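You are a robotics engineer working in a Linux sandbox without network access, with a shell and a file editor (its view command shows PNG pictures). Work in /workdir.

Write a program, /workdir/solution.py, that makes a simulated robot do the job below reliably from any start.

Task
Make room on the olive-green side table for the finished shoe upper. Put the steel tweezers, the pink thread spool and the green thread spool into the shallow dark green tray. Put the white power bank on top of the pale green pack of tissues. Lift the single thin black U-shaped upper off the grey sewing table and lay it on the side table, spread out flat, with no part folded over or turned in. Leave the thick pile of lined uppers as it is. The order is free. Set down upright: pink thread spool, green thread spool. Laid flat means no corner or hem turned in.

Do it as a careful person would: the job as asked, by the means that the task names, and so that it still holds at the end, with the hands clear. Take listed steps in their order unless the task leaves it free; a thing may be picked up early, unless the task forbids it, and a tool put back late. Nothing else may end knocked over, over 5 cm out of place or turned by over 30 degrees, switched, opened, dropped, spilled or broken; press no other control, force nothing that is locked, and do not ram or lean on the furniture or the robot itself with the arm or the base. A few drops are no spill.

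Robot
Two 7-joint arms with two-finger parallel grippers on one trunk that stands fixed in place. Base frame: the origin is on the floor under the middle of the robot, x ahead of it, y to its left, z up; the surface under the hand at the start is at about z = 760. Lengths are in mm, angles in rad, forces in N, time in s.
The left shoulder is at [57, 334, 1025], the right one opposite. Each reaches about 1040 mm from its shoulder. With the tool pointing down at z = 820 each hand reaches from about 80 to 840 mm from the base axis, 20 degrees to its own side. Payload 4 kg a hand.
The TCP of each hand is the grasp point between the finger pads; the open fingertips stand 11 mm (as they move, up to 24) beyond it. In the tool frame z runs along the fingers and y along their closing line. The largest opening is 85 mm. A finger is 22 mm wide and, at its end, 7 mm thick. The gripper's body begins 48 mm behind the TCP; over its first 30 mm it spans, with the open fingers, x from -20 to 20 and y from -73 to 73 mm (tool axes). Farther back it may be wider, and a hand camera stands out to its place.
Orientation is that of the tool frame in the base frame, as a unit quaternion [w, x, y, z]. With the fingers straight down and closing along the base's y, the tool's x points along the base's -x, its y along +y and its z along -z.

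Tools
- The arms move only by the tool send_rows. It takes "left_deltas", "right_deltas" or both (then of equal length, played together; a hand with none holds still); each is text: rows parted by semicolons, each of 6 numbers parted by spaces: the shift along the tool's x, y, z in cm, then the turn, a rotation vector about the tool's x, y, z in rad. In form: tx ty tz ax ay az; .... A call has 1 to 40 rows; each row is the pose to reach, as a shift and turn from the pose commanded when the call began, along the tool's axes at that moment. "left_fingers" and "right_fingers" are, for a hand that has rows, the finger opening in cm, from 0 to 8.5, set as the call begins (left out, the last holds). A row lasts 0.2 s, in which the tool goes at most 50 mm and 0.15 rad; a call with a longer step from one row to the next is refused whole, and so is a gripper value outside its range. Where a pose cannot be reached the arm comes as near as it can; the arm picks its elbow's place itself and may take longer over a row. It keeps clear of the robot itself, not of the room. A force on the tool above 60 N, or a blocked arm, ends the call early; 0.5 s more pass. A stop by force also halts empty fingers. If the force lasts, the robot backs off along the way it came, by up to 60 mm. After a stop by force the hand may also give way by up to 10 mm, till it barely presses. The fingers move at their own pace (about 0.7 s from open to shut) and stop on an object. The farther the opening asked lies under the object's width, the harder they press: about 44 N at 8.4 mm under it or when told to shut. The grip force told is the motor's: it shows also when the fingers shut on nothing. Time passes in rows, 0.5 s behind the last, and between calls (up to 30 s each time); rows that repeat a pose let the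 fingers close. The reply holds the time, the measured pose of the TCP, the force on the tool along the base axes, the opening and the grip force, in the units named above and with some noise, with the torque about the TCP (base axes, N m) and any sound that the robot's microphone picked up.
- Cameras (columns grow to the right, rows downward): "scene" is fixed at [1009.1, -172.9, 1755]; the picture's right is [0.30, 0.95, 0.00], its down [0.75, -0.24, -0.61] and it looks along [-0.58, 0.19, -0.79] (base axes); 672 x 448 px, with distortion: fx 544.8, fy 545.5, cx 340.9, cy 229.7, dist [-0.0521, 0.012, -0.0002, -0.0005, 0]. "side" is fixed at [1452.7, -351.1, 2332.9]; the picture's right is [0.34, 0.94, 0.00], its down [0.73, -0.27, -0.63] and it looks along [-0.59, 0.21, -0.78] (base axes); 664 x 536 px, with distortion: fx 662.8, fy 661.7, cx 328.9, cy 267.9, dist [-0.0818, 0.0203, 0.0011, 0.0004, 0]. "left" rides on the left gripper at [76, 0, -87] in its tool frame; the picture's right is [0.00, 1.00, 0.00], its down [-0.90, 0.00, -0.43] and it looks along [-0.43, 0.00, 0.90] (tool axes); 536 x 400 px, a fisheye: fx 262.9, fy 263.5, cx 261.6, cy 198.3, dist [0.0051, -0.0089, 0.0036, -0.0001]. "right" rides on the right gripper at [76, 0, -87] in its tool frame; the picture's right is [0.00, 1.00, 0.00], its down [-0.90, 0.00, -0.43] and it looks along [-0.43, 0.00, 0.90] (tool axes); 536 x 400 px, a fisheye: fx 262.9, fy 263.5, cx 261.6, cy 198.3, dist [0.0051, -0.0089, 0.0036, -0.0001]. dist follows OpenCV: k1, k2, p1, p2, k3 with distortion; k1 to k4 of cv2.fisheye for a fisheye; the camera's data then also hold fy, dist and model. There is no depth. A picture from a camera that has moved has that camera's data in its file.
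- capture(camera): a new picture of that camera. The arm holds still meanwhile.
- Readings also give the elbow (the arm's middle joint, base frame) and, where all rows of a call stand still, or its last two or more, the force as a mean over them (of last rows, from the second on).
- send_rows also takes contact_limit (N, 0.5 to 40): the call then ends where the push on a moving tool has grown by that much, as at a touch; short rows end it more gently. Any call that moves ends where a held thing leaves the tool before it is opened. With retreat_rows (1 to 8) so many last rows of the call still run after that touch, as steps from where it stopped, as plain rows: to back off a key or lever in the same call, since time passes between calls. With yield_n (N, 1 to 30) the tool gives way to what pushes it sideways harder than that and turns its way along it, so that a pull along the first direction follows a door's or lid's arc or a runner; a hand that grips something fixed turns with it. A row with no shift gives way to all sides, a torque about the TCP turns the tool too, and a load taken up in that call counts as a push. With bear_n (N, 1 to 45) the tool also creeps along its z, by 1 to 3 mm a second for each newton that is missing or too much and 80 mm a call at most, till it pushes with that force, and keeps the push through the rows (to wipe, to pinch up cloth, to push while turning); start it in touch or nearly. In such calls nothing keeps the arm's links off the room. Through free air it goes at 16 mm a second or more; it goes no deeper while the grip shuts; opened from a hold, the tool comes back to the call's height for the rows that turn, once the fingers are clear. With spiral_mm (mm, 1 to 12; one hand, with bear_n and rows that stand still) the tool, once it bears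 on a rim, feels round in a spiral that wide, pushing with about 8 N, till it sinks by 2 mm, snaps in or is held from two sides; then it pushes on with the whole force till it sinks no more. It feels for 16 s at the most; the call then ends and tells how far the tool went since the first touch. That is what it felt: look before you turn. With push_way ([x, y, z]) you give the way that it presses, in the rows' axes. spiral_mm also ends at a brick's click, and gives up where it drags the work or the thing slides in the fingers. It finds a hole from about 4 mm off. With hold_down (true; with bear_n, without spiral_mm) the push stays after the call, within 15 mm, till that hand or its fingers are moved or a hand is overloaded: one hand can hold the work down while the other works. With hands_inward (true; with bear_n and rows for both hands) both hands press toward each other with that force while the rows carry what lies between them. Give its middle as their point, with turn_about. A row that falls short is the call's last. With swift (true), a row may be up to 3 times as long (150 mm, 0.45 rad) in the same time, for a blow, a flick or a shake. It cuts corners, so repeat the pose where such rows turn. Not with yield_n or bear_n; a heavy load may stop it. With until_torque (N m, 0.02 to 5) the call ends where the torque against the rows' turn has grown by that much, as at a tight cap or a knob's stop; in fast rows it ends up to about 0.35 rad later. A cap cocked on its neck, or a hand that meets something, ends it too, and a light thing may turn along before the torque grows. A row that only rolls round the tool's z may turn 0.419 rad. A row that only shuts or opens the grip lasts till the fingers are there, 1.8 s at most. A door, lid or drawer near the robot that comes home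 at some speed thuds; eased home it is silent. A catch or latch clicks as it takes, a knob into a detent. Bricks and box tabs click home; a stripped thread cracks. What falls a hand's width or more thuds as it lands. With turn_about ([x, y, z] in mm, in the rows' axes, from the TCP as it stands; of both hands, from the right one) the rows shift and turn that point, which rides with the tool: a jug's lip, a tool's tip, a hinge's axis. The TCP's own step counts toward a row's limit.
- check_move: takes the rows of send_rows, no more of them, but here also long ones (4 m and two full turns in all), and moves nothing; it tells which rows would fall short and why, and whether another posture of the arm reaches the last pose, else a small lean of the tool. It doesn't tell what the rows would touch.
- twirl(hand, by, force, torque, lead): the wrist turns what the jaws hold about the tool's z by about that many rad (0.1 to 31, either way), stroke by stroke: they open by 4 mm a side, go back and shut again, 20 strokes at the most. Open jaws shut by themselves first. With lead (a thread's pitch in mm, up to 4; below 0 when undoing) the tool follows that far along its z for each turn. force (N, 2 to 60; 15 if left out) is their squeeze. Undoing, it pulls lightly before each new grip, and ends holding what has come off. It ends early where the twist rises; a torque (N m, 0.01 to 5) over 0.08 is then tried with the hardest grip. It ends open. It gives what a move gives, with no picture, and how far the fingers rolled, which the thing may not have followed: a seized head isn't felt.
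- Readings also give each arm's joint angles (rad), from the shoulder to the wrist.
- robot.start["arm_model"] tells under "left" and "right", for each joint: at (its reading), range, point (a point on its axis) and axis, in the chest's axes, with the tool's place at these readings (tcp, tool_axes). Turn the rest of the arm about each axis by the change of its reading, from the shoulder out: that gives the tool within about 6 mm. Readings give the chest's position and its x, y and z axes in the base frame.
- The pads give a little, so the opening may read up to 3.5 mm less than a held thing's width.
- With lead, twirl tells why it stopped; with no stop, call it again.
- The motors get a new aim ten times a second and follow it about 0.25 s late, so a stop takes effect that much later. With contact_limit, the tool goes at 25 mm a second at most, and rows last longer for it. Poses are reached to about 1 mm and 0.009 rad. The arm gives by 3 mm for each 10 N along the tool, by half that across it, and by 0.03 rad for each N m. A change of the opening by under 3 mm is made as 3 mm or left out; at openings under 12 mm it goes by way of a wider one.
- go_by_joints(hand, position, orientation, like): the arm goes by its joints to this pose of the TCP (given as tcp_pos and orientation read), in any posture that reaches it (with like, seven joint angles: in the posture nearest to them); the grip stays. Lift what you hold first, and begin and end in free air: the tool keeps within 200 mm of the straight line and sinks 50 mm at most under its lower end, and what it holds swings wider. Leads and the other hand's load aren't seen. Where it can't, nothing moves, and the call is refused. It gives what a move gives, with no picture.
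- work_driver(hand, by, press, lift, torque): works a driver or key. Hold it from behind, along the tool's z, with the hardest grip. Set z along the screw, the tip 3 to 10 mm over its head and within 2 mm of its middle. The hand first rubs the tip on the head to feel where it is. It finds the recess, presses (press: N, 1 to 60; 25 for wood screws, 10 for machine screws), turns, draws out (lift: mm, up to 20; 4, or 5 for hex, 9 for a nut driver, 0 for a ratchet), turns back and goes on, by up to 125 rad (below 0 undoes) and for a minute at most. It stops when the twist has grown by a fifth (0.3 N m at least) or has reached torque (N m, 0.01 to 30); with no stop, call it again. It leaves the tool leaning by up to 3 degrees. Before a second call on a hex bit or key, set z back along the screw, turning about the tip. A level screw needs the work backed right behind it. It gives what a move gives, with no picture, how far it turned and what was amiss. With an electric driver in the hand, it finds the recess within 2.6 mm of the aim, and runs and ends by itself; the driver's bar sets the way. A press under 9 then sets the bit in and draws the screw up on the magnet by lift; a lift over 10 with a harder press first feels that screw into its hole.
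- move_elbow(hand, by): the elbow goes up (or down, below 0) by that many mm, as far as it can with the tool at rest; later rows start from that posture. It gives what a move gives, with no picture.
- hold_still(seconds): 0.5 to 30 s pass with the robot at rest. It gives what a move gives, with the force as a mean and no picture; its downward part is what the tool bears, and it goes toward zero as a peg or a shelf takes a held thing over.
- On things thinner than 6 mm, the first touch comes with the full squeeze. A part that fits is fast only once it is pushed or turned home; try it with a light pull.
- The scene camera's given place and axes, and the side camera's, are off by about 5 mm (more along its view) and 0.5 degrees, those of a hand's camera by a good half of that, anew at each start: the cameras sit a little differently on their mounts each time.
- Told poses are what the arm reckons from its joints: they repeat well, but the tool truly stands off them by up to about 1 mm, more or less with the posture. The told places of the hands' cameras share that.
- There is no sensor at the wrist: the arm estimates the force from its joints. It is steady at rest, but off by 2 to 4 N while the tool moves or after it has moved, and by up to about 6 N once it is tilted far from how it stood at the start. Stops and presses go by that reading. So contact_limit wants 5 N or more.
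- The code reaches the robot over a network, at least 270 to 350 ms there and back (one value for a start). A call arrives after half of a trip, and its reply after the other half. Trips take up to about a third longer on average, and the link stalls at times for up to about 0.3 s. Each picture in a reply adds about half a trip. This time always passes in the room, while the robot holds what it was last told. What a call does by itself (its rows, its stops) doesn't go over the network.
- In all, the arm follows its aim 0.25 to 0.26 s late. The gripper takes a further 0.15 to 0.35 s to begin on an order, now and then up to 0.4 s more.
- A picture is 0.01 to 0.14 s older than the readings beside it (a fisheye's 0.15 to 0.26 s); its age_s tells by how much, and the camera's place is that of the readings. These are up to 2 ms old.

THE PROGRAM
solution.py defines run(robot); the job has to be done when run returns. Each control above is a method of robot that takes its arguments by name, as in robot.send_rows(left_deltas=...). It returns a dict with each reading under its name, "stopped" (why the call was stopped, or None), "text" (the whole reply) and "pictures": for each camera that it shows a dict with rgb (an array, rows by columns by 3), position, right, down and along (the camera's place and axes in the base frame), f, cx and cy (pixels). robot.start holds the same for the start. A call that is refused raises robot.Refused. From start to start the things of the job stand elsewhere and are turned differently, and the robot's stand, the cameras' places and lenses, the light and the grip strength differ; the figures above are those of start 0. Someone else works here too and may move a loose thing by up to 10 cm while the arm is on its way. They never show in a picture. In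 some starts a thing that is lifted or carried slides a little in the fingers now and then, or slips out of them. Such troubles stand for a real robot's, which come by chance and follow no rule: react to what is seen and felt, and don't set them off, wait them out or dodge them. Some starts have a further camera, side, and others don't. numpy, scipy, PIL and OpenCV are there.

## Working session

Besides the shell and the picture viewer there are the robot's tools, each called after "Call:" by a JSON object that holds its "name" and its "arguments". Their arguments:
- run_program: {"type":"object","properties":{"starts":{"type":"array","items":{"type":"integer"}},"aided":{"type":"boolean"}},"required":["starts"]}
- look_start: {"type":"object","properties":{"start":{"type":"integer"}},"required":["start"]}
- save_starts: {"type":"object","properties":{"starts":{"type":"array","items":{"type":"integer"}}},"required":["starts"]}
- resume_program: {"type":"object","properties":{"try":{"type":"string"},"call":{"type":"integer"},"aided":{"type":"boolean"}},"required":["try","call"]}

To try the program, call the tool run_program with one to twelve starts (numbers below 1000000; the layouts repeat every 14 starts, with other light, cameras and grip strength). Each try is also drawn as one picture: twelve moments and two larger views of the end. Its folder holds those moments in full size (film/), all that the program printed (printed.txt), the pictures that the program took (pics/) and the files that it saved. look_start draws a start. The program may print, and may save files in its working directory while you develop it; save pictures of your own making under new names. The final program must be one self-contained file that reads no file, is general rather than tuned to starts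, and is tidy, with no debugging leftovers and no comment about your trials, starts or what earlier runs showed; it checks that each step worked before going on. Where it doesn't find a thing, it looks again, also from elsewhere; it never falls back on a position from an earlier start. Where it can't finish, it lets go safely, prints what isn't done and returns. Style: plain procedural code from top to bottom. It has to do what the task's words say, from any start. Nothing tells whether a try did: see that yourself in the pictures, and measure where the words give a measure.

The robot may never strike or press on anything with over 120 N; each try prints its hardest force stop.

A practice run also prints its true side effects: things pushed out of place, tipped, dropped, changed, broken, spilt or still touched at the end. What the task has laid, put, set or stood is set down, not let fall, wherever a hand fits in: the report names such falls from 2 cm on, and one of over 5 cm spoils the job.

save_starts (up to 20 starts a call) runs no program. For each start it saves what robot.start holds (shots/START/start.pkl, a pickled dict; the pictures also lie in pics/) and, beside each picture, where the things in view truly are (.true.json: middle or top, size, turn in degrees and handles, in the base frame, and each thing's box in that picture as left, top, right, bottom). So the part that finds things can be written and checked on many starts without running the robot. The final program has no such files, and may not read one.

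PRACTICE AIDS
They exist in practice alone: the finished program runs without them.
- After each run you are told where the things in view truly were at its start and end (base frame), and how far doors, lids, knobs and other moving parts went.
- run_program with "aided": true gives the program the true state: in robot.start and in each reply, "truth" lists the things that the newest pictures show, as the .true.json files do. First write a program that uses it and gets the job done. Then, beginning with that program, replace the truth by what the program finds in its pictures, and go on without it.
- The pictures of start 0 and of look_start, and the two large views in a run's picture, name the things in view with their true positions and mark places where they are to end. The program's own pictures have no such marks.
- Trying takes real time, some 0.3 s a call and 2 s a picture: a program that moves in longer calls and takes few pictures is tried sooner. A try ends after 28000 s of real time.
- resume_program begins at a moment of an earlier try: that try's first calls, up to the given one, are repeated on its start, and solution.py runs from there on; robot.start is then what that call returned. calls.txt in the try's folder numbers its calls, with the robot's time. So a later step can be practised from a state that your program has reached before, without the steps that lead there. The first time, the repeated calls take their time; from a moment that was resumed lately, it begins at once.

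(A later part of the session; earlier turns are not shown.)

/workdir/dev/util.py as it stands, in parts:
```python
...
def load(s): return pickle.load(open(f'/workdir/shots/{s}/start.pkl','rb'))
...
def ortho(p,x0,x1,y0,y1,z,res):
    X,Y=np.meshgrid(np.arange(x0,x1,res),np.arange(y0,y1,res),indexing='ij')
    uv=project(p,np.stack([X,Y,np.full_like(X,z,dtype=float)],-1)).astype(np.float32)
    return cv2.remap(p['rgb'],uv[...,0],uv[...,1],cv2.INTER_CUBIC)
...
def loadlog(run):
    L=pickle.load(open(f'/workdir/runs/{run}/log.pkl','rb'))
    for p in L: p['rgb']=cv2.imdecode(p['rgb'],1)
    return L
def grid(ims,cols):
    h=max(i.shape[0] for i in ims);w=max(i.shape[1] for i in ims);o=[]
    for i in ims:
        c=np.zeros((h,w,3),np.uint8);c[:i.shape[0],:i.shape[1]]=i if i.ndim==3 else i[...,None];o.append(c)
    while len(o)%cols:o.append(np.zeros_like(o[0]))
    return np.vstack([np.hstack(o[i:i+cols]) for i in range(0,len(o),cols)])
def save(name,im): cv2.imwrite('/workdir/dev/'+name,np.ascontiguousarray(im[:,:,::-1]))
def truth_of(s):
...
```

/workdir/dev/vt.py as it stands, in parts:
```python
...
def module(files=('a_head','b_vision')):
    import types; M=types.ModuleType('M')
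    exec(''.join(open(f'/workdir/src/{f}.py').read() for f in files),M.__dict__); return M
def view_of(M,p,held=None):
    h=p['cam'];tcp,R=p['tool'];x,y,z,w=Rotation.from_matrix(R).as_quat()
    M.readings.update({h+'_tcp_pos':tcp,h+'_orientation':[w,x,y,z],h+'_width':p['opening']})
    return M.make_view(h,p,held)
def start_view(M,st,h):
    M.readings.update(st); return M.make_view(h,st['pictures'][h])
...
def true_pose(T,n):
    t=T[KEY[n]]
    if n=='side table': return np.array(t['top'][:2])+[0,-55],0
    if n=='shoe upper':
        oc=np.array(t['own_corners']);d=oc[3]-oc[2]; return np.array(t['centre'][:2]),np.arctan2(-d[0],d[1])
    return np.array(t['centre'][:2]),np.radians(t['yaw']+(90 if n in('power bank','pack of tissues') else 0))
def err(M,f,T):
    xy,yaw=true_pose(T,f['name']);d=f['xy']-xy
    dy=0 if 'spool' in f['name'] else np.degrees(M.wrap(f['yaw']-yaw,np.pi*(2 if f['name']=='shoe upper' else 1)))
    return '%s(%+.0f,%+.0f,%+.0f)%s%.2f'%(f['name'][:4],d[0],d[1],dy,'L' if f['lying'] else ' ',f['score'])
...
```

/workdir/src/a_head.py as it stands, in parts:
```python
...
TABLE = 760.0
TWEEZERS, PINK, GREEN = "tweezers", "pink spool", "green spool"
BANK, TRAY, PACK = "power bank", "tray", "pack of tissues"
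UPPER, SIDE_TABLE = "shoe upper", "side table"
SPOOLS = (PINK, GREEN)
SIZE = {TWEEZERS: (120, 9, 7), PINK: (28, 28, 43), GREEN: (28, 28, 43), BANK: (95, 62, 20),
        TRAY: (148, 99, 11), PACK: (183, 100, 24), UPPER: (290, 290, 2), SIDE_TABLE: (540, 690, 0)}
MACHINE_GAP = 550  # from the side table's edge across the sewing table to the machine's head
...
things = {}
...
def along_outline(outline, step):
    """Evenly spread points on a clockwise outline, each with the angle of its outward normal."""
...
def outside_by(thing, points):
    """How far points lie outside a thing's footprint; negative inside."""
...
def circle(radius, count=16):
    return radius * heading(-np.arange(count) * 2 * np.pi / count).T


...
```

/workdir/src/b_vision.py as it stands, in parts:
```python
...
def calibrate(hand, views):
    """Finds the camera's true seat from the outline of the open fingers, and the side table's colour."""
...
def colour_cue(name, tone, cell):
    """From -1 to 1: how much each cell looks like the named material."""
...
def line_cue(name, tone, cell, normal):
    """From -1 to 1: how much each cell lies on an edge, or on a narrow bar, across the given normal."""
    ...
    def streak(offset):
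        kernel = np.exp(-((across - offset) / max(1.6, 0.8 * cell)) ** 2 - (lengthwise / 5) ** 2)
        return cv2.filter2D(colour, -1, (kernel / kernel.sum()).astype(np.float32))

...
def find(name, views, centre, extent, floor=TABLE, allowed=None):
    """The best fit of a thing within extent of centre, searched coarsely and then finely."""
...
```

```bash
cd /workdir && cat src/b_vision.py && cat dev/core0.py
```

```text
# ---------------------------------------------------------------- seeing

def project(view, points):
    """Fisheye pixels of points in the base frame."""
    place = view["tcp"] + view["axes"] @ mounts.get(view["hand"], CAMERA_MOUNT)
    ray = (np.asarray(points, float) - place) @ np.array([view["right"], view["down"], view["along"]]).T
    radius = np.hypot(ray[..., 0], ray[..., 1]) + 1e-9
    angle = np.arctan2(radius, ray[..., 2])
    bent = angle * np.polyval(np.r_[view["dist"][3::-1], 1], np.minimum(angle, 1.5) ** 2) / radius
    return (ray[..., :2] * bent[..., None] * (view["f"], view["fy"]) + (view["cx"] - 0.5, view["cy"] - 0.5)).astype(np.float32)


def sample(image, pixels):
    flat = pixels if pixels.ndim == 3 else pixels[None]
    values = cv2.remap(image, flat[..., 0], flat[..., 1], cv2.INTER_LINEAR)
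    return values if pixels.ndim == 3 else values[0]


def make_view(hand, picture, held=None):
    """A hand camera's picture, with a mask of where neither the hand nor what it holds is in the way."""
    tcp, axes = measured(hand)
    view = dict(picture, hand=hand, tcp=tcp, axes=axes, opening=readings[hand + "_width"])
    rows, columns = np.indices(view["rgb"].shape[:2])
    clear = (np.hypot(columns - view["cx"], rows - view["cy"]) < view["f"]) & (rows < view["cy"] + 0.28 * view["f"])
    view["clear"] = clear.astype(np.float32)
    half, tip = view["opening"] / 2, tip_length(view["opening"])
    blocks = [[(x, side * y, z) for x in (-14, 14) for y, z in ((half - 3, tip + 3), (half + 11, tip + 3), (half - 3, -30), (half + 20, -30))]
              for side in (-1, 1)]
    if held is not None:
        blocks.append(held)
    for block in blocks:
        hull = cv2.convexHull(np.round(project(view, tcp + np.array(block) @ axes.T)).astype(np.int32))
        cv2.fillConvexPoly(view["clear"], hull, 0)
    return view


def calibrate(hand, views):
    """Finds the camera's true seat from the outline of the open fingers, and the side table's colour."""
    brightest = np.max([np.log(view["rgb"].mean(2) + 8) for view in views], axis=0).astype(np.float32)
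    view = views[-1]
    half, tip = view["opening"] / 2, tip_length(view["opening"])
    corners = np.array([(11, half + 7, tip - 9), (11, half + 7, tip), (11, half, tip), (-11, half, tip), (-11, half, tip - 25)])
    share = np.linspace(0.15, 0.85, 7)[:, None]
    edge = np.concatenate([a + share * (b - a) for a, b in zip(corners, corners[1:])])
    onward = np.repeat(np.diff(corners, axis=0), len(share), axis=0) * 0.01
    points = view["tcp"] + np.vstack([edge, edge * (1, -1, 1)]) @ view["axes"].T
    onward = np.vstack([onward, -onward * (1, -1, 1)]) @ view["axes"].T
    mounts[hand] = CAMERA_MOUNT
    for step, count, gap in ((1.0, 10, 2.5), (0.25, 5, 1.2)):
        shifts = (np.indices([2 * count + 1] * 3).reshape(3, -1).T - count) * step
        moved = points[None] - (shifts @ view["axes"].T)[:, None]
        pixels = project(view, moved)
        tangent = project(view, moved + onward) - pixels
        outward = tangent[..., ::-1] * np.float32([-1, 1]) / np.linalg.norm(tangent, axis=2, keepdims=True)
        contrast = sample(brightest, pixels + (gap - BLEED) * outward) - sample(brightest, pixels - (gap + BLEED) * outward)
        mounts[hand] = mounts[hand] + shifts[np.argmax(np.tanh(contrast).sum(1))]
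    patch = np.c_[lattice(300, 160, 10) + (490, 210), np.full(31 * 17, TABLE)]
    colours = [sample(view["rgb"], project(view, patch))[sample(view["clear"], project(view, patch)) > 0.9] for view in views]
    olive[hand] = np.log(np.median(np.vstack(colours), axis=0) + 8).astype(np.float32)


def top_view(view, grid, height):
    """Lightness, red-green, green-blue and glare on a level grid, relative to the side table; and each cell's weight."""
    points = np.dstack([grid, np.full(grid.shape[:2], height)])
    pixels = project(view, points)
    rgb = sample(cv2.GaussianBlur(view["rgb"].astype(np.float32), (0, 0), 0.6), pixels)
    logs = np.log(rgb + 8) - olive[view["hand"]]
    tone = np.dstack([logs.mean(2), logs[..., 0] - logs[..., 1], logs[..., 1] - logs[..., 2], rgb.max(2) / 255])
    distance = np.linalg.norm(points - view["tcp"] - view["axes"] @ CAMERA_MOUNT, axis=2)
    return tone, ((sample(view["clear"], pixels) > 0.99) * (300 / distance) ** 3).astype(np.float32)


def ramp(value, no, yes):
    return np.clip((value - no) / (yes - no), 0, 1) * 2 - 1


def colour_cue(name, tone, cell):
    """From -1 to 1: how much each cell looks like the named material."""
    light, red, yellow, peak = np.moveaxis(cv2.GaussianBlur(tone, (0, 0), 0.8), 2, 0)
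    green, glare = yellow - red, ramp(peak, 0.95, 0.99)
    if name == "hole":
        return ramp(cv2.dilate(light, np.ones([int(10 / cell) | 1] * 2)) - light, 0.1, 0.35)
    if name == "white":
        return np.minimum(ramp(light, -0.08, 0.08), np.maximum(ramp(green, 0.02, -0.03), np.minimum(glare, 0.5)))
    if name == "pale green":
        return np.minimum(ramp(light, -0.3, -0.1), np.maximum(ramp(green, -0.01, 0.045), np.minimum(glare, 0.3)))
    limits = {"olive": [(abs(red), 0.06, 0.03), (abs(yellow), 0.09, 0.05), (light, -0.7, -0.5)],
              "teal": [(red, -0.06, -0.11), (light, 0.05, -0.1), (light, -1.05, -0.85), (yellow, 0.15, 0.05)],
              "dark": [(light, -0.25, -0.55)],
              "black": [(light, -0.55, -0.85), (green, 0.4, 0.2)],
              "wood": [(red, 0.03, 0.11), (yellow, 0.04, 0.14)],
              "pink": [(red, 0.1, 0.28), (yellow, 0.05, -0.05)],
              "green": [(green, 0.2, 0.55), (red, 0.0, -0.15)]}[name]
    return np.min([ramp(*limit) for limit in limits], axis=0)


def line_cue(name, tone, cell, normal):
    """From -1 to 1: how much each cell lies on an edge, or on a narrow bar, across the given normal."""
    span = (np.arange(2 * int(14 / cell) + 1) - int(14 / cell)) * cell
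    across, lengthwise = np.moveaxis(turned(np.dstack(np.meshgrid(span, span, indexing="ij")), -normal), 2, 0)
    colour = tone[..., :3] * np.float32([1, 2, 2])

    def streak(offset):
        kernel = np.exp(-((across - offset) / max(1.6, 0.8 * cell)) ** 2 - (lengthwise / 5) ** 2)
        return cv2.filter2D(colour, -1, (kernel / kernel.sum()).astype(np.float32))

    if name == "edge":
        gap = max(1.8, cell)
        strength = np.linalg.norm(streak(gap) - streak(-gap), axis=2)
    else:
        middle = streak(0)
        one, other = middle - streak(8), middle - streak(-8)
        weaker = np.minimum(np.linalg.norm(one, axis=2), np.linalg.norm(other, axis=2))
        strength = np.minimum(weaker, np.sqrt(np.maximum((one * other).sum(2), 0)))
    return np.minimum(2.4 * strength / (strength + 0.06) - 1, 1)


def template(name, lying=False):
    """What a thing looks like from above, as parts of (cue, height, points, normals, weight)."""
    length, width, height = SIZE[name]
    if name in SPOOLS:
        flange, thread = ("white", "pink") if name == PINK else ("wood", "green")
        if lying:
            ends = np.vstack([lattice(0, 16, 8) + (end, 0) for end in (-20, 20)])
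            return [(thread, 16, lattice(24, 14, 6), None, 0.45), (flange, 18, ends, None, 0.15),
                    (thread, 16, along_outline(rectangle(54, 42), 12)[0], None, -0.2),
                    ("edge", 14, np.vstack([lattice(28, 0, 7) + (0, side) for side in (-12.5, 12.5)]), np.full(10, np.pi / 2), 0.2)]
        return [(flange, height, circle(9, 12), None, 0.35), ("hole", height, circle(1, 3), None, 0.2),
                ("edge", height, *along_outline(circle(14.2), 5.6), 0.3), ((thread, flange), 10, circle(4, 5), None, 0.15)]
    if name == TWEEZERS:
        beside = np.vstack([lattice(90, 0, 15) + (0, side) for side in (-9, 9)])
        beyond = np.array([(-78, 0), (-72, 0), (-66, 0), (66, 0), (72, 0), (78, 0)])
        return [("bar", 4, lattice(114, 0, 4), np.full(29, np.pi / 2), 0.72), ("bar", 4, beyond, np.full(6, np.pi / 2), -0.2),
                ("bar", 4, beside, np.full(14, np.pi / 2), -0.08)]
    if name == UPPER:
        points, normals = along_outline(UPPER_OUTLINE, 18)
        outward = heading(normals).T
        return [("black", height, points - 5 * outward, None, 0.4), ("black", height, points + 5 * outward, None, -0.4),
                ("black", height, np.array([(u, v * (u + 330) / 330) for u, v in lattice(180, 130, 45) if u < -40 or abs(v) > 50]), None, 0.2)]
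    if name == SIDE_TABLE:
        return [("olive", 0, along_outline(rectangle(length - 24, width - 24), 25)[0], None, 0.45),
                ("olive", 0, along_outline(rectangle(length + 24, width + 24), 25)[0], None, -0.35),
                ("black", 0, lattice(500, 0, 25) - (0, width / 2 + 10), None, 0.2)]
    inside = lattice(length - 24, width - 24, width / 5)
    around = along_outline(rectangle(length + 24, width + 24), 25)[0]
    if name == TRAY:
        return [("edge", height - 2, *along_outline(rectangle(length, width), 9), 0.3), ("teal", 3, inside, None, 0.3),
                ("dark", height - 2, along_outline(rectangle(length - 6, width - 6), 9)[0], None, 0.2),
                ("dark", height - 2, along_outline(rectangle(length + 8, width + 8), 9)[0], None, -0.2)]
    border = ("edge", height - 2, *along_outline(rectangle(length, width), 8), 0.55)
    if name == PACK:
        return [border, ("pale green", height, inside, None, 0.3), ("pale green", height, around, None, -0.15)]
    return [border, ("white", height, inside, None, 0.45)]


def match(parts, views, centre, extent, yaws, cell, floor, allowed=None):
    """Tries the template at every cell and yaw; gives the best fit, its score and how much of it was in view."""
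    rim = int(np.ceil(max(np.hypot(*part[2].T).max() for part in parts) / cell)) + 1
    half = np.ceil(np.asarray(extent) / cell).astype(int)
    grid = np.dstack(np.meshgrid(*[centre[i] + np.arange(-half[i] - rim, half[i] + rim + 1) * cell for i in (0, 1)], indexing="ij"))
    shape = 2 * half + 1
    tops, layers = {}, {}

    def layer(cue, height, normal):
        turn = None if normal is None else int(np.round(normal / np.pi * 16)) % 16
        if height not in tops:
            tops[height] = [top for top in (top_view(view, grid, floor + height) for view in views) if top[1].any()]
        if (cue, height, turn) not in layers:
            total, weights = np.zeros((2,) + grid.shape[:2], np.float32)
            for tone, weight in tops[height]:
                if turn is None:
                    value = np.max([colour_cue(one, tone, cell) for one in np.atleast_1d(cue)], axis=0)
                else:
                    value = line_cue(cue, tone, cell, turn * np.pi / 16)
                total += value * weight
                weights += weight
            layers[cue, height, turn] = total / (weights + 1e-6), weights > 0
        return layers[cue, height, turn]

    def probes(yaw):
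        for cue, height, points, normals, weight in parts:
            for k, cells in enumerate(np.round(turned(points, yaw) / cell).astype(int) + rim):
                yield layer(cue, height, None if normals is None else normals[k] + yaw), cells, weight / len(points)

    barred = ~allowed(grid[rim:-rim, rim:-rim]) if allowed else np.zeros(shape, bool)
    best = (-np.inf, 0.0, (0, 0))
    for yaw in yaws:
        score = np.zeros(shape, np.float32)
        for (value, _), (i, j), weight in probes(yaw):
            score += weight * value[i:i + shape[0], j:j + shape[1]]
        score[barred] = -9
        score = cv2.GaussianBlur(score, (0, 0), 0.6)
        peak = np.unravel_index(np.argmax(score), shape)
        if score[peak] > best[0]:
            best = (score[peak], yaw, peak)
    score, yaw, peak = best
    seen = sum(abs(weight) * in_view[tuple(cells + peak)] for (_, in_view), cells, weight in probes(yaw))
    return {"xy": grid[peak[0] + rim, peak[1] + rim], "yaw": yaw, "score": float(score / max(seen, 0.6)), "seen": seen}


def find(name, views, centre, extent, floor=TABLE, allowed=None):
    """The best fit of a thing within extent of centre, searched coarsely and then finely."""
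    fits = []
    for lying in (False, True) if name in SPOOLS else (False,):
        parts = template(name, lying)
        size = 43 if name in SPOOLS else max(SIZE[name])
        cell = {UPPER: 5.0, SIDE_TABLE: 8.0, PACK: 3.0}.get(name, 2.5)
        step = min(0.2, 3.2 * cell / size)
        yaws = np.arange(0, 2 * np.pi if name == UPPER else np.pi, step)
        if name == SIDE_TABLE:
            yaws = np.arange(-6, 7) * step
        near = np.linspace(-step, step, 9)
        if name in SPOOLS and not lying:
            yaws = near = np.zeros(1)
        fit = match(parts, views, centre, np.broadcast_to(extent, 2), yaws, cell, floor, allowed)
        if fit["score"] > 0:
            fit = match(parts, views, fit["xy"], (2 * cell, 2 * cell), fit["yaw"] + near, cell / 2.5, floor)
        fits.append(dict(fit, name=name, lying=lying, floor=floor))
    return max(fits, key=lambda fit: fit["score"])


def spot(name, views, centre, extent, side_table_only=False):
    """A thing's pose if the views show it near centre, at a place where it can lie; else None."""
    def on_tables(points):
        if side_table_only:
            return outside_by(things[SIDE_TABLE], points) < 0
        depth, width = SIZE[SIDE_TABLE][:2]
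        own = to_own(things[SIDE_TABLE], points)
        return (np.abs(own[..., 0]) < depth / 2) & (own[..., 1] < width / 2) & (from_machine(points) > 30)

    def on_pack(points):
        return outside_by(things[PACK], points) < 0

    def allowed(points):
        free = on_tables(points)
        if name == UPPER:
            free &= from_machine(points) > 220
        if name == TWEEZERS and TRAY in things:
            free &= np.abs(outside_by(things[TRAY], points) + 2) > 7
        if name in (TWEEZERS, BANK) + SPOOLS and PACK in things:
            free &= outside_by(things[PACK], points) > (12 if name == TWEEZERS else 0)
        return free

    fits = [find(name, views, centre, extent, TABLE, allowed)]
    if name in (BANK,) + SPOOLS and PACK in things and outside_by(things[PACK], centre) < np.max(extent) and not side_table_only:
        fits.append(find(name, views, centre, extent, TABLE + SIZE[PACK][2], on_pack))
    fit = max(fits, key=lambda fit: fit["score"])
    return fit if fit["score"] > LEAST_SCORE[name] and fit["seen"] > 0.45 else None
import numpy as np, cv2, pickle
from scipy.spatial.transform import Rotation
np.set_printoptions(suppress=True,linewidth=200,precision=2)
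HANDS = ("left", "right")
SHOULDER = {"left": np.array([57.0, 334.0, 1025.0]), "right": np.array([57.0, -334.0, 1025.0])}
UPPER_ARM, FOREARM, TOOL = 421.0, 314.0, 309.5
TABLE=760.
readings = {}
aim = {}
def wrap(angle, period=2 * np.pi):
    return (angle + period / 2) % period - period / 2
def heading(angle):
    return np.array([np.cos(angle), np.sin(angle)])
def tool_axes(yaw, pitch):
    c, s, cp, sp = np.cos(yaw), np.sin(yaw), np.cos(pitch), np.sin(pitch)
    return np.array([[cp * c, s, sp * c], [cp * s, -c, sp * s], [sp, 0.0, -cp]])
def bearing(hand, point):
    return np.arctan2(point[1] - SHOULDER[hand][1], point[0] - SHOULDER[hand][0])
def measured(hand):
    w, x, y, z = readings[hand + "_orientation"]
    return np.array(readings[hand + "_tcp_pos"], float), Rotation.from_quat([x, y, z, w]).as_matrix()
def pose_of(hand):
    place, axes = aim[hand]
    roll = readings[hand + "_joint angles"][6] * (-1 if hand == "left" else 1)
    about = bearing(hand, place) + roll
    yaw = about + wrap(np.arctan2(axes[0, 1], -axes[1, 1]) - about)
    return np.r_[place, yaw, np.arctan2(axes[2, 0], -axes[2, 2])]
def reach_margin(hand, pose):
    along = tool_axes(pose[3], pose[4])[:, 2]
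    arm = np.array(pose[:3]) - TOOL * along - SHOULDER[hand]
    span = np.linalg.norm(arm)
    margin = min(span - 255, 730 - span)
    if margin < 0:
        return margin
    dip = np.arccos((FOREARM**2 + span**2 - UPPER_ARM**2) / (2 * FOREARM * span))
    slope = np.arcsin(arm[2] / span) - dip
    azimuth = np.arctan2(arm[1], arm[0])
    bend = np.arccos(along @ np.r_[heading(azimuth) * np.cos(slope), np.sin(slope)])
    return min(margin, 300 * (1.98 - bend), 300 * (2.4 - abs(pose[3] - azimuth)))
def send(robot, rows, opening=None, **options):
    for hand, poses in rows.items():
        place, axes = aim[hand]
        lines = []
        for pose in poses:
            turn = Rotation.from_matrix(axes.T @ tool_axes(pose[3], pose[4])).as_rotvec()
            lines.append(" ".join("%.4f" % v for v in np.r_[axes.T @ (pose[:3] - place) / 10, turn]))
        options[hand + "_deltas"] = "; ".join(lines)
        if opening is not None:
            options[hand + "_fingers"] = float(np.clip(opening, 0, 85)) / 10
    reply = robot.send_rows(**options)
    readings.update(reply)
    for hand, poses in rows.items():
        place, axes = measured(hand)
        wanted = tool_axes(*poses[-1][3:])
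        slip = Rotation.from_matrix(wanted.T @ axes).as_rotvec()
        exact = not reply["stopped"] and np.linalg.norm(place - poses[-1][:3]) < 4
        aim[hand] = ((place + poses[-1][:3]) / 2 if exact else place,
                     wanted @ Rotation.from_rotvec(slip * (0.4 if np.linalg.norm(slip) < 0.02 else 1)).as_matrix())
    return reply["stopped"]
def move(robot, goals, step=40.0, opening=None, **options):
    paths = {h: np.array([pose_of(h)] + [np.array(p, float) for p in way]) for h, way in goals.items()}
    legs = np.max([np.maximum(np.linalg.norm(np.diff(p[:, :3], axis=0), axis=1) / step,
                              np.linalg.norm(np.diff(p[:, 3:], axis=0), axis=1) / 0.135) for p in paths.values()], axis=0)
    marks = np.r_[0, np.cumsum(legs + 1e-3)]
    pace = np.r_[0.35, 0.7, np.ones(max(int(np.ceil(marks[-1])) - 2, 0)), 0.7, 0.35]
    times = np.cumsum(pace) / pace.sum() * marks[-1]
    rows = {h: np.array([np.interp(times, marks, column) for column in p.T]).T for h, p in paths.items()}
    for first in range(0, len(times), 22):
        stopped = send(robot, {h: r[first:first + 22] for h, r in rows.items()}, opening, **options)
        if stopped:
            return stopped
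    return None
def begin(robot):
    readings.update(robot.start)
    for h in HANDS: aim[h]=measured(h)
log=[]
def snap(robot,cam,tag=''):
    r=robot.capture(camera=cam); readings.update(r)
    p=dict(r['pictures'][cam]); p['truth']=r.get('truth'); p['tag']=tag; p['cam']=cam
    if cam in HANDS: p['tool']=measured(cam); p['opening']=readings[cam+'_width']
    ok,buf=cv2.imencode('.png',p['rgb']); q=dict(p); q['rgb']=buf; log.append(q)
    pickle.dump(log,open('log.pkl','wb'))
    return p
def show(tag,h):
    print(tag,h,readings['time'],'aim',pose_of(h),'meas',measured(h)[0],'F',readings[h+'_contact_force'],'w',readings[h+'_width'],readings[h+'_finger_force'],'q',np.array(readings[h+'_joint angles']))
```

```bash
cd /workdir && cat dev/util.py dev/vt.py dev/vt2.py dev/e3.py dev/mont.py; ls runs
```

```text
import pickle,cv2,json,numpy as np
def load(s): return pickle.load(open(f'/workdir/shots/{s}/start.pkl','rb'))
def project(p,P):
    d=np.asarray(P,float)-np.asarray(p['position'])
    x=d@np.asarray(p['right']);y=d@np.asarray(p['down']);z=d@np.asarray(p['along'])
    k=p['dist']
    if p['model']=='fisheye':
        r=np.hypot(x,y)+1e-9;t=np.arctan2(r,z);t2=t*t
        td=t*(1+t2*(k[0]+t2*(k[1]+t2*(k[2]+t2*k[3]))))
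        a=x/r*td;b=y/r*td
    else:
        z=np.maximum(z,1e-3);a0=x/z;b0=y/z;r2=a0*a0+b0*b0
        g=1+r2*(k[0]+r2*(k[1]+r2*k[4]))
        a=a0*g+2*k[2]*a0*b0+k[3]*(r2+2*a0*a0);b=b0*g+k[2]*(r2+2*b0*b0)+2*k[3]*a0*b0
    return np.stack([p['f']*a+p['cx'],p['fy']*b+p['cy']],-1)
def ortho(p,x0,x1,y0,y1,z,res):
    X,Y=np.meshgrid(np.arange(x0,x1,res),np.arange(y0,y1,res),indexing='ij')
    uv=project(p,np.stack([X,Y,np.full_like(X,z,dtype=float)],-1)).astype(np.float32)
    return cv2.remap(p['rgb'],uv[...,0],uv[...,1],cv2.INTER_CUBIC)
def loadpic(path):
    p=json.load(open(path.replace('.png','.json')));p['rgb']=cv2.imread(path)[:,:,::-1].copy();return p
def loadlog(run):
    L=pickle.load(open(f'/workdir/runs/{run}/log.pkl','rb'))
    for p in L: p['rgb']=cv2.imdecode(p['rgb'],1)
    return L
def grid(ims,cols):
    h=max(i.shape[0] for i in ims);w=max(i.shape[1] for i in ims);o=[]
    for i in ims:
        c=np.zeros((h,w,3),np.uint8);c[:i.shape[0],:i.shape[1]]=i if i.ndim==3 else i[...,None];o.append(c)
    while len(o)%cols:o.append(np.zeros_like(o[0]))
    return np.vstack([np.hstack(o[i:i+cols]) for i in range(0,len(o),cols)])
def save(name,im): cv2.imwrite('/workdir/dev/'+name,np.ascontiguousarray(im[:,:,::-1]))
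def truth_of(s):
    T={}; sp=[]
    for c in ('scene','side','left','right'):
        try: th=json.load(open(f'/workdir/shots/{s}/pics/000_{c}.true.json'))['things']
        except FileNotFoundError: continue
        l=[t for t in th if t['name']=='thread spool']
        if len(l)==2: sp=l
        for t in th: T[t['name']]=t
    T['pink'],T['green']=sp
    return T
import sys,time;sys.path.insert(0,'/workdir/dev')
import util as U, numpy as np, cv2
from scipy.spatial.transform import Rotation
np.set_printoptions(precision=1,suppress=True,linewidth=220)
def module(files=('a_head','b_vision')):
    import types; M=types.ModuleType('M')
    exec(''.join(open(f'/workdir/src/{f}.py').read() for f in files),M.__dict__); return M
def view_of(M,p,held=None):
    h=p['cam'];tcp,R=p['tool'];x,y,z,w=Rotation.from_matrix(R).as_quat()
    M.readings.update({h+'_tcp_pos':tcp,h+'_orientation':[w,x,y,z],h+'_width':p['opening']})
    return M.make_view(h,p,held)
def start_view(M,st,h):
    M.readings.update(st); return M.make_view(h,st['pictures'][h])
KEY={'tweezers':'tweezers','pink spool':'pink','green spool':'green','power bank':'power bank','tray':'bobbin tray','pack of tissues':'pack of tissues','shoe upper':'shoe upper','side table':'side table'}
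def true_pose(T,n):
    t=T[KEY[n]]
    if n=='side table': return np.array(t['top'][:2])+[0,-55],0
    if n=='shoe upper':
        oc=np.array(t['own_corners']);d=oc[3]-oc[2]; return np.array(t['centre'][:2]),np.arctan2(-d[0],d[1])
    return np.array(t['centre'][:2]),np.radians(t['yaw']+(90 if n in('power bank','pack of tissues') else 0))
def err(M,f,T):
    xy,yaw=true_pose(T,f['name']);d=f['xy']-xy
    dy=0 if 'spool' in f['name'] else np.degrees(M.wrap(f['yaw']-yaw,np.pi*(2 if f['name']=='shoe upper' else 1)))
    return '%s(%+.0f,%+.0f,%+.0f)%s%.2f'%(f['name'][:4],d[0],d[1],dy,'L' if f['lying'] else ' ',f['score'])
if __name__=='__main__':
  M=module()
  for s in [1,4,5,16,20,23]:
    L=U.loadlog(f'005_start{s}');st=U.load(s);T=U.truth_of(s);M.mounts.clear()
    for h in M.HANDS: M.calibrate(h,[start_view(M,st,h)]+[view_of(M,p) for p in L[:4] if p['cam']==h])
    V=[view_of(M,p) for p in L]
    t=time.time()
    print(s,M.mounts['left']-M.CAMERA_MOUNT,M.mounts['right']-M.CAMERA_MOUNT)
    print('  survey',*[err(M,M.find(n,V[:4],(520,50) if n!='side table' else (520,340),(330,700) if n!='side table' else 130),T) for n in KEY],'t=%.1f'%(time.time()-t))
    names=['tweezers','pink spool','green spool','power bank','tray','pack of tissues','shoe upper']
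    t=time.time()
    print('  close ',*[err(M,M.find(n,[v],true_pose(T,n)[0]+5,40),T) for n,v in zip(names,V[4:])],'t=%.1f'%(time.time()-t))
    M.mounts.clear()
    print('  nocal ',*[err(M,M.find(n,[v],true_pose(T,n)[0]+5,40),T) for n,v in zip(names,V[4:])])
from vt import *
M=module()
for k in M.LEAST_SCORE: M.LEAST_SCORE[k]=-9
names=['tweezers','pink spool','green spool','power bank','tray','pack of tissues','shoe upper']
for s in [1,4,5,16,20,23]:
    L=U.loadlog(f'005_start{s}');st=U.load(s);T=U.truth_of(s);M.mounts.clear();M.things.clear()
    for h in M.HANDS: M.calibrate(h,[start_view(M,st,h)]+[view_of(M,p) for p in L[:4] if p['cam']==h])
    V=[view_of(M,p) for p in L];t=time.time()
    M.things['side table']=tb=M.find('side table',V[:4],(520,340),130);out=[err(M,tb,T)];neg=[]
    for n in names[4:]+names[:4]:
        side=n in names[:4]
        f=M.spot(n,V[:4],tb['xy']-(0,0 if side else 620),(280,350) if side else (280,330),side);M.things[n]=f;out.append(err(M,f,T))
    print(s,*out,'t=%.0f'%(time.time()-t))
    print('  close',*[err(M,M.spot(n,[v],true_pose(T,n)[0]+5,40),T) for n,v in zip(names,V[4:])])
    f0=M.find
    for n in names:
        xy=true_pose(T,n)[0];r={'shoe upper':150,'pack of tissues':70}.get(n,60)
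        M.find=lambda a,b,c,d,e,al:f0(a,b,c,d,e,lambda p:al(p)&(np.linalg.norm(p-xy,axis=-1)>r))
        fs=[M.spot(n,V[:4],tb['xy']-(0,280),(280,620))]+[M.spot(n,[v],v['tcp'][:2],130) for v in V[4:]]
        fs=[f or {'score':-1,'xy':np.zeros(2)} for f in fs];w=max(fs[1:],key=lambda f:f['score'])
        neg.append('%s %.2f%s %.2f%s'%(n[:4],fs[0]['score'],fs[0]['xy'].astype(int),w['score'],w['xy'].astype(int)))
    M.find=f0
    print('  neg  ',' | '.join(neg))
def run(robot):
    import sys; sys.stdout=open('out.txt','w',buffering=1)
    begin(robot)
    T={}
    def upd(tr):
        for t in tr:
            n=t['name']
            if n=='thread spool': n+=str(t['centre'])
            T[n]=t
    upd(robot.start['truth'])
    print(move(robot,{'left':[(*pose_of('left')[:2],1100,*pose_of('left')[3:]),(430,370,1090,0,-0.12)],'right':[(*pose_of('right')[:2],1100,*pose_of('right')[3:]),(430,-240,1090,0,-0.12)]}))
    for h in HANDS: show('s1',h); snap(robot,h,'survey')
    print(move(robot,{'left':[(600,370,1090,0,0.2)],'right':[(600,-200,1090,0,0.2)]}))
    for h in HANDS: show('s2',h); snap(robot,h,'survey')
    print(move(robot,{'left':[(450,420,1050,0,0.0)],'right':[(450,-300,1080,0,0.0)]}))
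    for h,names in (('left',('tweezers','thread spool','power bank')),('right',('bobbin tray','pack of tissues','shoe upper'))):
        for n,t in T.items():
            if t['name'] not in names: continue
            c=np.array(t['centre'][:2]); b=bearing(h,c)
            yaw=b
            if n=='tweezers': yaw=b+wrap(np.radians(t['yaw'])-b,np.pi)
            if n=='power bank': yaw=b+wrap(np.radians(t['yaw']+90)-b,np.pi)
            z=890
            if n=='pack of tissues': c=c+[0,90]; z=960; yaw=0
            if n=='shoe upper': z=1000
            pitch=max((0,.2,-.2,.4,-.4),key=lambda p:min(reach_margin(h,(*c,z,yaw,p)),10)-abs(p))
            s=move(robot,{h:[(*c,z,yaw,pitch)]}); print(n,s,round(reach_margin(h,(*c,z,yaw,pitch)))); show('hover',h)
            snap(robot,h,n[:12])
        move(robot,{h:[(450,420,1050,0,0.0) if h=='left' else (450,-300,1080,0,0.0)]})
import sys,cv2,numpy as np
# mont.py out cols width files...
out,cols,w=sys.argv[1],int(sys.argv[2]),int(sys.argv[3]); ims=[]
h=int(w*0.746)
for f in sys.argv[4:]:
    im=cv2.imread(f); s=min(w/im.shape[1],h/im.shape[0]); im=cv2.resize(im,None,fx=s,fy=s,interpolation=cv2.INTER_AREA if s<1 else cv2.INTER_CUBIC)
    c=np.zeros((h,w,3),np.uint8); c[:im.shape[0],:im.shape[1]]=im[:h,:w]
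    cv2.putText(c,'/'.join(f.split('/')[-3::2])[:-4],(3,12),0,0.42,(0,0,255),1); ims.append(c)
while len(ims)%cols: ims.append(np.zeros_like(ims[0]))
cv2.imwrite(out,np.vstack([np.hstack(ims[i:i+cols]) for i in range(0,len(ims),cols)]))
002_start0
003_start0
004_start1
004_start16
004_start4
004_start5
005_start1
005_start16
005_start20
005_start23
005_start4
005_start5
```

View /workdir/start0/pics/000_scene.png

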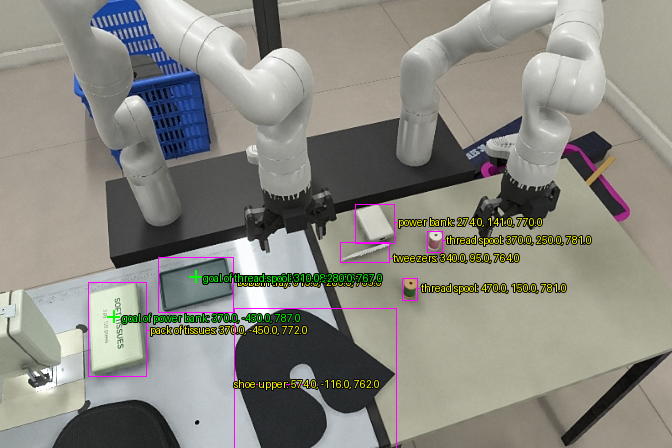

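```bash
cd /workdir && cat > dev/t1.py <<'E'
from vt import *
M=module()
ims=[]
for s in [1,4,5,16,20,23]:
    L=U.loadlog(f'005_start{s}');st=U.load(s);T=U.truth_of(s)
    xy,yaw=true_pose(T,'tweezers')
    print(s,xy,np.degrees(yaw))
    for p in [st['pictures']['left'],L[0],L[2],L[1],L[3],L[4],st['pictures']['scene']]:
        ims.append(U.ortho(p,xy[0]-85,xy[0]+85,xy[1]-85,xy[1]+85,764,1))
U.save('m.png',U.grid(ims,7))
E
cd dev && python t1.py
```

```text
1 [407. 301.] -119.99999999999999
4 [438. 439.] -91.0
5 [388. 203.] 151.0
16 [614. 154.] -157.0
20 [401. 119.] -124.0
23 [282.  77.] 132.0
```

View /workdir/dev/m.png

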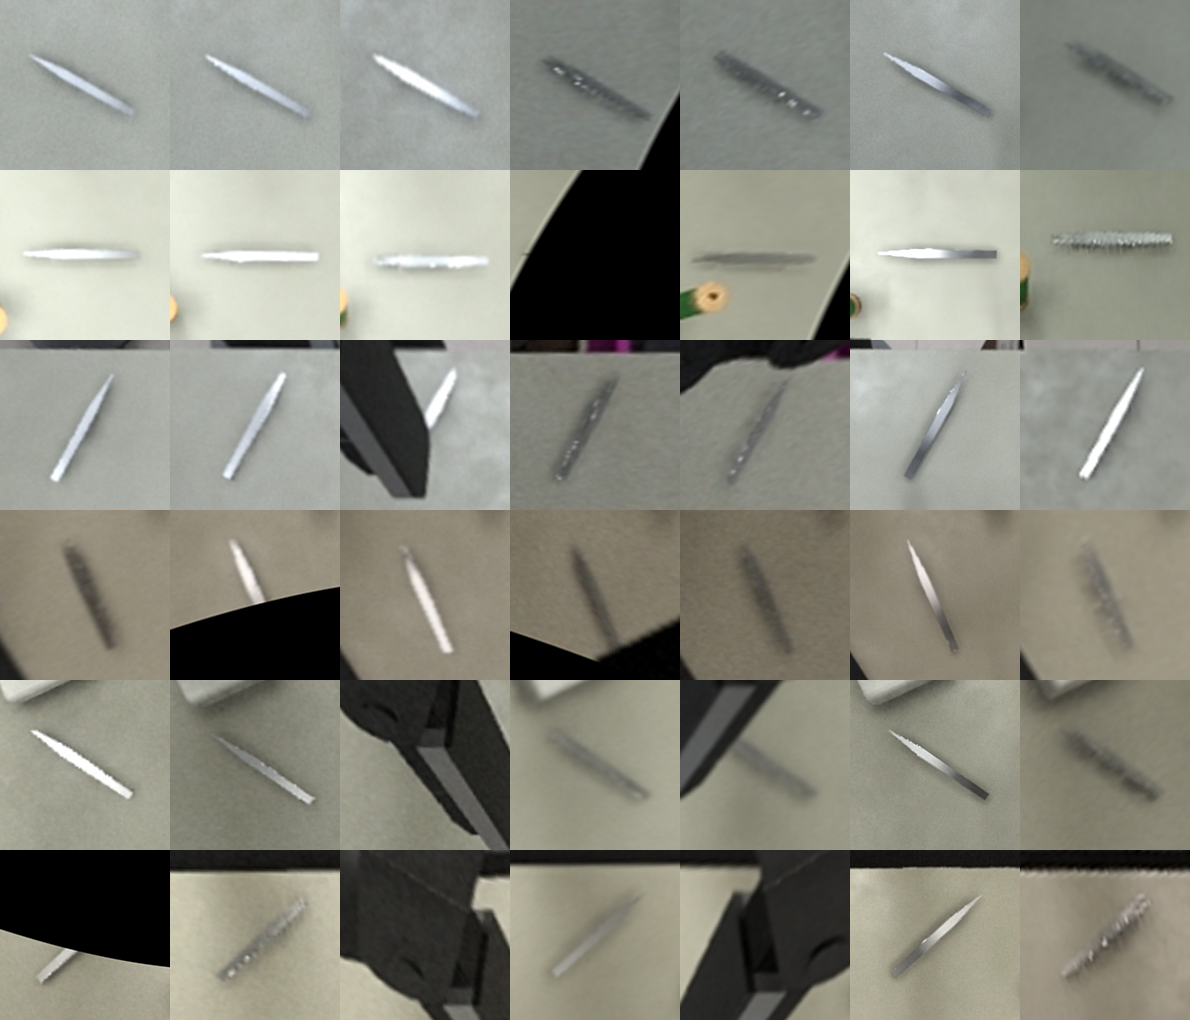

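```bash
cd /workdir/dev && cat > t2.py <<'E'
from vt import *
M=module()
for s in [5,16,20,23]:
    L=U.loadlog(f'005_start{s}');st=U.load(s);T=U.truth_of(s);M.mounts.clear();M.things.clear()
    for h in M.HANDS: M.calibrate(h,[start_view(M,st,h)]+[view_of(M,p) for p in L[:4] if p['cam']==h])
    V=[view_of(M,p) for p in L]
    xy,yaw=true_pose(T,'tweezers')
    print(s,[ (err(M,f,T),round(float(f['seen']),2)) for f in [M.find('tweezers',v,xy,30) for v in [V[:4],[V[0]],[V[1]],[V[2]],[V[3]]]]])
    tb=M.find('side table',V[:4],(520,340),130); print(err(M,tb,T),tb['xy'])
    f=M.find('tweezers',V[:4],tb['xy'],(280,350),760,lambda p:M.outside_by(tb,p)<0); print(err(M,f,T))
E
python t2.py
```

```text
5 [('twee(+3,-3,-0) 0.58', 1.0), ('twee(+3,-2,-2) 0.85', 1.0), ('twee(+0,-6,+1) 0.54', 1.0), ('twee(+22,-29,+84) 0.17', 0.1), ('twee(+8,-8,+1) 0.51', 0.6)]
side(+14,+4,+0) 0.87 [584.  399.2]
twee(+30,+270,-1) 0.56
16 [('twee(+2,-0,-0) 0.66', 1.0), ('twee(-4,+1,+3) 0.89', 0.6), ('twee(-4,-12,-9) 0.41', 0.32), ('twee(+4,+2,-0) 0.89', 1.0), ('twee(+5,-2,-0) 0.67', 1.0)]
side(+14,+7,+0) 0.85 [584.  402.4]
twee(-75,+321,+69) 0.58
20 [('twee(+2,+0,-1) 0.35', 1.0), ('twee(+4,+5,+0) 0.81', 1.0), ('twee(+4,-2,+0) 0.49', 1.0), ('twee(-25,-2,-88) 0.17', 0.1), ('twee(+6,-6,+2) 0.42', 0.54)]
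side(+18,+3,+0) 0.79 [488.  298.4]
twee(-80,-9,+61) 0.46
23 [('twee(+8,-2,-0) 0.25', 1.0), ('twee(+7,+3,+1) 0.61', 1.0), ('twee(+4,-3,+2) 0.65', 1.0), ('twee(-30,-30,+48) 0.00', 0.0), ('twee(-30,-30,+48) 0.00', 0.0)]
side(+18,+8,+0) 0.76 [488.  303.2]
twee(+90,+161,+2) 0.36
```

```bash
cd /workdir && python - <<'E'
import re
p='src/b_vision.py';s=open(p).read()
s=s.replace('''        one, other = middle - streak(8), middle - streak(-8)
        weaker = np.minimum(np.linalg.norm(one, axis=2), np.linalg.norm(other, axis=2))
        strength = np.minimum(weaker, np.sqrt(np.maximum((one * other).sum(2), 0)))
''','''        one, other = middle - streak(9), middle - streak(-9)
        weaker = np.minimum(np.linalg.norm(one, axis=2), np.linalg.norm(other, axis=2))
        strength = np.maximum(weaker - 0.7 * np.linalg.norm(one - other, axis=2), 0)
''')
s=s.replace('''    if name == "white":
''','''    if name.startswith("by "):
        return cv2.dilate(colour_cue(name[3:], tone, cell), cv2.getStructuringElement(cv2.MORPH_ELLIPSE, [int(30 / cell) | 1] * 2))
    if name == "white":
''')
s=s.replace('''        return [(flange, height, circle(9, 12), None, 0.35), ("hole", height, circle(1, 3), None, 0.2),
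                ("edge", height, *along_outline(circle(14.2), 5.6), 0.3), ((thread, flange), 10, circle(4, 5), None, 0.15)]
''','''        return [(flange, height, circle(9, 12), None, 0.33), ("hole", height, circle(1, 3), None, 0.2),
                ("edge", height, *along_outline(circle(14.2), 5.6), 0.27), ("by " + thread, 16, circle(1, 3), None, 0.2)]
''')
s=s.replace('''                if turn is None:
                    value = np.max([colour_cue(one, tone, cell) for one in np.atleast_1d(cue)], axis=0)
                else:
                    value = line_cue(cue, tone, cell, turn * np.pi / 16)
                total += value * weight
''','''                total += weight * (colour_cue(cue, tone, cell) if turn is None else line_cue(cue, tone, cell, turn * np.pi / 16))
''')
s=s.replace('''    fits = [find(name, views, centre, extent, TABLE, allowed)]
''','''    groups = [[view] for view in views] if name in LOOSE else [views]
    fits = [find(name, group, centre, extent, TABLE, allowed) for group in groups]
''')
s=s.replace('''        fits.append(find(name, views, centre, extent, TABLE + SIZE[PACK][2], on_pack))
''','''        fits += [find(name, group, things[PACK]["xy"], 95, TABLE + SIZE[PACK][2], on_pack) for group in groups]
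''')
open(p,'w').write(s)
p='src/a_head.py';s=open(p).read()
s=s.replace("SPOOLS = (PINK, GREEN)\n","SPOOLS = (PINK, GREEN)\nLOOSE = (TWEEZERS, PINK, GREEN, BANK)\n")
open(p,'w').write(s)
E
cd dev && timeout 570 python vt2.py
```

```text
1 side(+13,+5,+0) 0.79 tray(+3,+0,+1) 0.84 pack(-1,+1,+1) 0.88 shoe(+2,+1,+0) 0.95 twee(-0,-1,+1) 0.90 pink(+0,-0,+0) 0.98 gree(+2,+0,+0) 0.99 powe(+1,+2,+1) 0.93 t=13
  close twee(+1,+1,+1) 0.89 pink(+1,+1,+0) 0.99 gree(+2,-1,+0) 1.00 powe(+2,-2,+1) 0.92 tray(+2,+2,+0) 0.94 pack(+1,+0,+1) 0.88 shoe(+0,+0,-0) 0.96
  neg   twee 0.86[448 -54] 0.59[ 238 -148] | pink 0.56[213 530] 0.33[211 459] | gree -1.00[0 0] -0.15[513 -73] | powe 0.68[ 714 -119] 0.70[ 459 -516] | tray 0.22[ 277 -120] 0.32[ 282 -128] | pack 0.23[ 396 -509] 0.46[ 251 -522] | shoe 0.17[228   1] 0.24[ 451 -265]
4 side(+14,+5,+0) 0.81 tray(+4,+1,-0) 0.90 pack(+2,-0,+0) 0.54 shoe(+3,+1,+0) 0.94 twee(+2,+4,-0) 0.92 pink(+0,-2,+0) 0.97 gree(+2,-2,+0) 0.94 powe(+4,-2,-0) 0.92 t=13
  close twee(+0,+2,-0) 0.89 pink(+2,+0,+0) 0.99 gree(+2,+1,+0) 1.00 powe(+2,+0,-0) 0.90 tray(+2,-1,-0) 0.98 pack(+2,-1,+0) 0.57 shoe(+3,+0,+0) 0.96
  neg   twee 0.84[ 827 -412] 0.52[ 508 -355] | pink 0.37[314 182] 0.30[320 563] | gree -1.00[0 0] 0.45[314 532] | powe 0.76[812 -89] 0.58[ 806 -108] | tray 0.15[ 348 -355] 0.29[ 349 -354] | pack 0.16[ 557 -489] 0.16[ 563 -487] | shoe 0.25[325 608] 0.25[ 544 -259]
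5 side(+14,+4,+0) 0.87 tray(+4,-1,-1) 0.93 pack(+2,-1,+0) 0.86 shoe(+3,-1,+0) 0.95 twee(+2,-1,-0) 0.88 pink(+2,-0,+0) 0.98 gree(+3,-1,+0) 1.00 powe(+4,-1,+1) 0.96 t=14
  close twee(+4,-0,+1) 0.84 pink(+4,-1,+0) 0.99 gree(+4,+1,+0) 1.00 powe(+2,+0,+1) 0.95 tray(+2,+1,-1) 0.97 pack(+3,-1,+0) 0.86 shoe(+3,+2,+0) 0.96
  neg   twee 0.72[ 657 -305] 0.68[ 342 -215] | pink 0.50[388 744] 0.41[ 527 -453] | gree -1.00[0 0] -1.00[0 0] | powe 0.71[812 -24] 0.71[ 581 -229] | tray 0.17[ 399 -251] 0.35[ 409 -249] | pack 0.29[ 569 -421] 0.35[ 568 -424] | shoe 0.28[832 -45] 0.13[690  99]
16 side(+14,+7,+0) 0.85 tray(+6,+0,-1) 0.85 pack(+3,+2,-1) 0.78 shoe(+3,+2,+0) 0.94 twee(+6,+2,-0) 0.94 pink(-1,-0,+0) 0.95 gree(+2,+2,+0) 0.99 powe(+1,-0,+0) 0.96 t=13
  close twee(+3,+2,+2) 0.95 pink(+2,+1,+0) 0.99 gree(+2,-1,+0) 1.00 powe(-2,+2,+0) 0.92 tray(+2,+2,-0) 0.89 pack(+3,+1,-1) 0.92 shoe(+3,+3,-0) 0.95
  neg   twee 0.77[383  49] 0.63[ 318 -217] | pink 0.52[466 747] 0.41[482 741] | gree -1.00[0 0] -1.00[0 0] | powe 0.71[ 355 -249] 0.80[ 365 -260] | tray 0.14[ 445 -318] 0.16[ 441 -315] | pack 0.35[ 575 -429] 0.25[ 572 -282] | shoe 0.22[819 -25] 0.24[486 732]
20 side(+18,+3,+0) 0.79 tray(+3,-3,+0) 0.79 pack(+2,-3,+1) 0.85 shoe(+2,-1,+0) 0.93 twee(+4,+6,-2) 0.88 pink(+1,+0,+0) 0.99 gree(+2,+1,+0) 1.00 powe(+2,-5,+1) 0.90 t=13
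  close twee(+2,+2,+0) 0.95 pink(+2,+1,+0) 0.99 gree(+2,+0,+0) 1.00 powe(+1,-2,-0) 0.95 tray(+2,+1,+0) 0.91 pack(+2,-1,+1) 0.93 shoe(+3,-2,+1) 0.96
  neg   twee 0.68[ 675 -422] 0.61[320 108] | pink -1.00[0 0] 0.48[229 494] | gree -1.00[0 0] -0.15[515 -76] | powe 0.68[ 714 -121] 0.78[ 273 -202] | tray 0.18[260 -96] 0.25[260 -97] | pack 0.22[ 276 -440] 0.26[320 -19] | shoe 0.19[231 618] 0.26[ 443 -262]
23 side(+18,+8,+0) 0.76 tray(+4,+1,-0) 0.95 pack(+2,+2,-1) 0.83 shoe(+4,+1,+0) 0.91 twee(+4,-4,+2) 0.65 pink(+2,+3,+0) 0.99 gree(+2,+5,+0) 0.99 powe(+0,-3,+0) 0.89 t=15
  close twee(+2,-4,+1) 0.91 pink(+2,+2,+0) 0.99 gree(+2,-1,+0) 1.00 powe(+2,-2,+2) 0.95 tray(+4,-1,-1) 0.96 pack(+2,+0,+1) 0.85 shoe(+3,-2,+0) 0.96
  neg   twee 0.73[285 -45] 0.71[ 285 -321] | pink 0.56[437 648] 0.07[510 -77] | gree -1.00[0 0] -0.16[513 -76] | powe 0.68[718 -88] 0.62[ 706 -109] | tray 0.26[ 344 -419] 0.27[ 342 -419] | pack 0.19[ 485 -519] 0.26[ 486 -523] | shoe 0.18[235 645] 0.26[ 441 -259]
```

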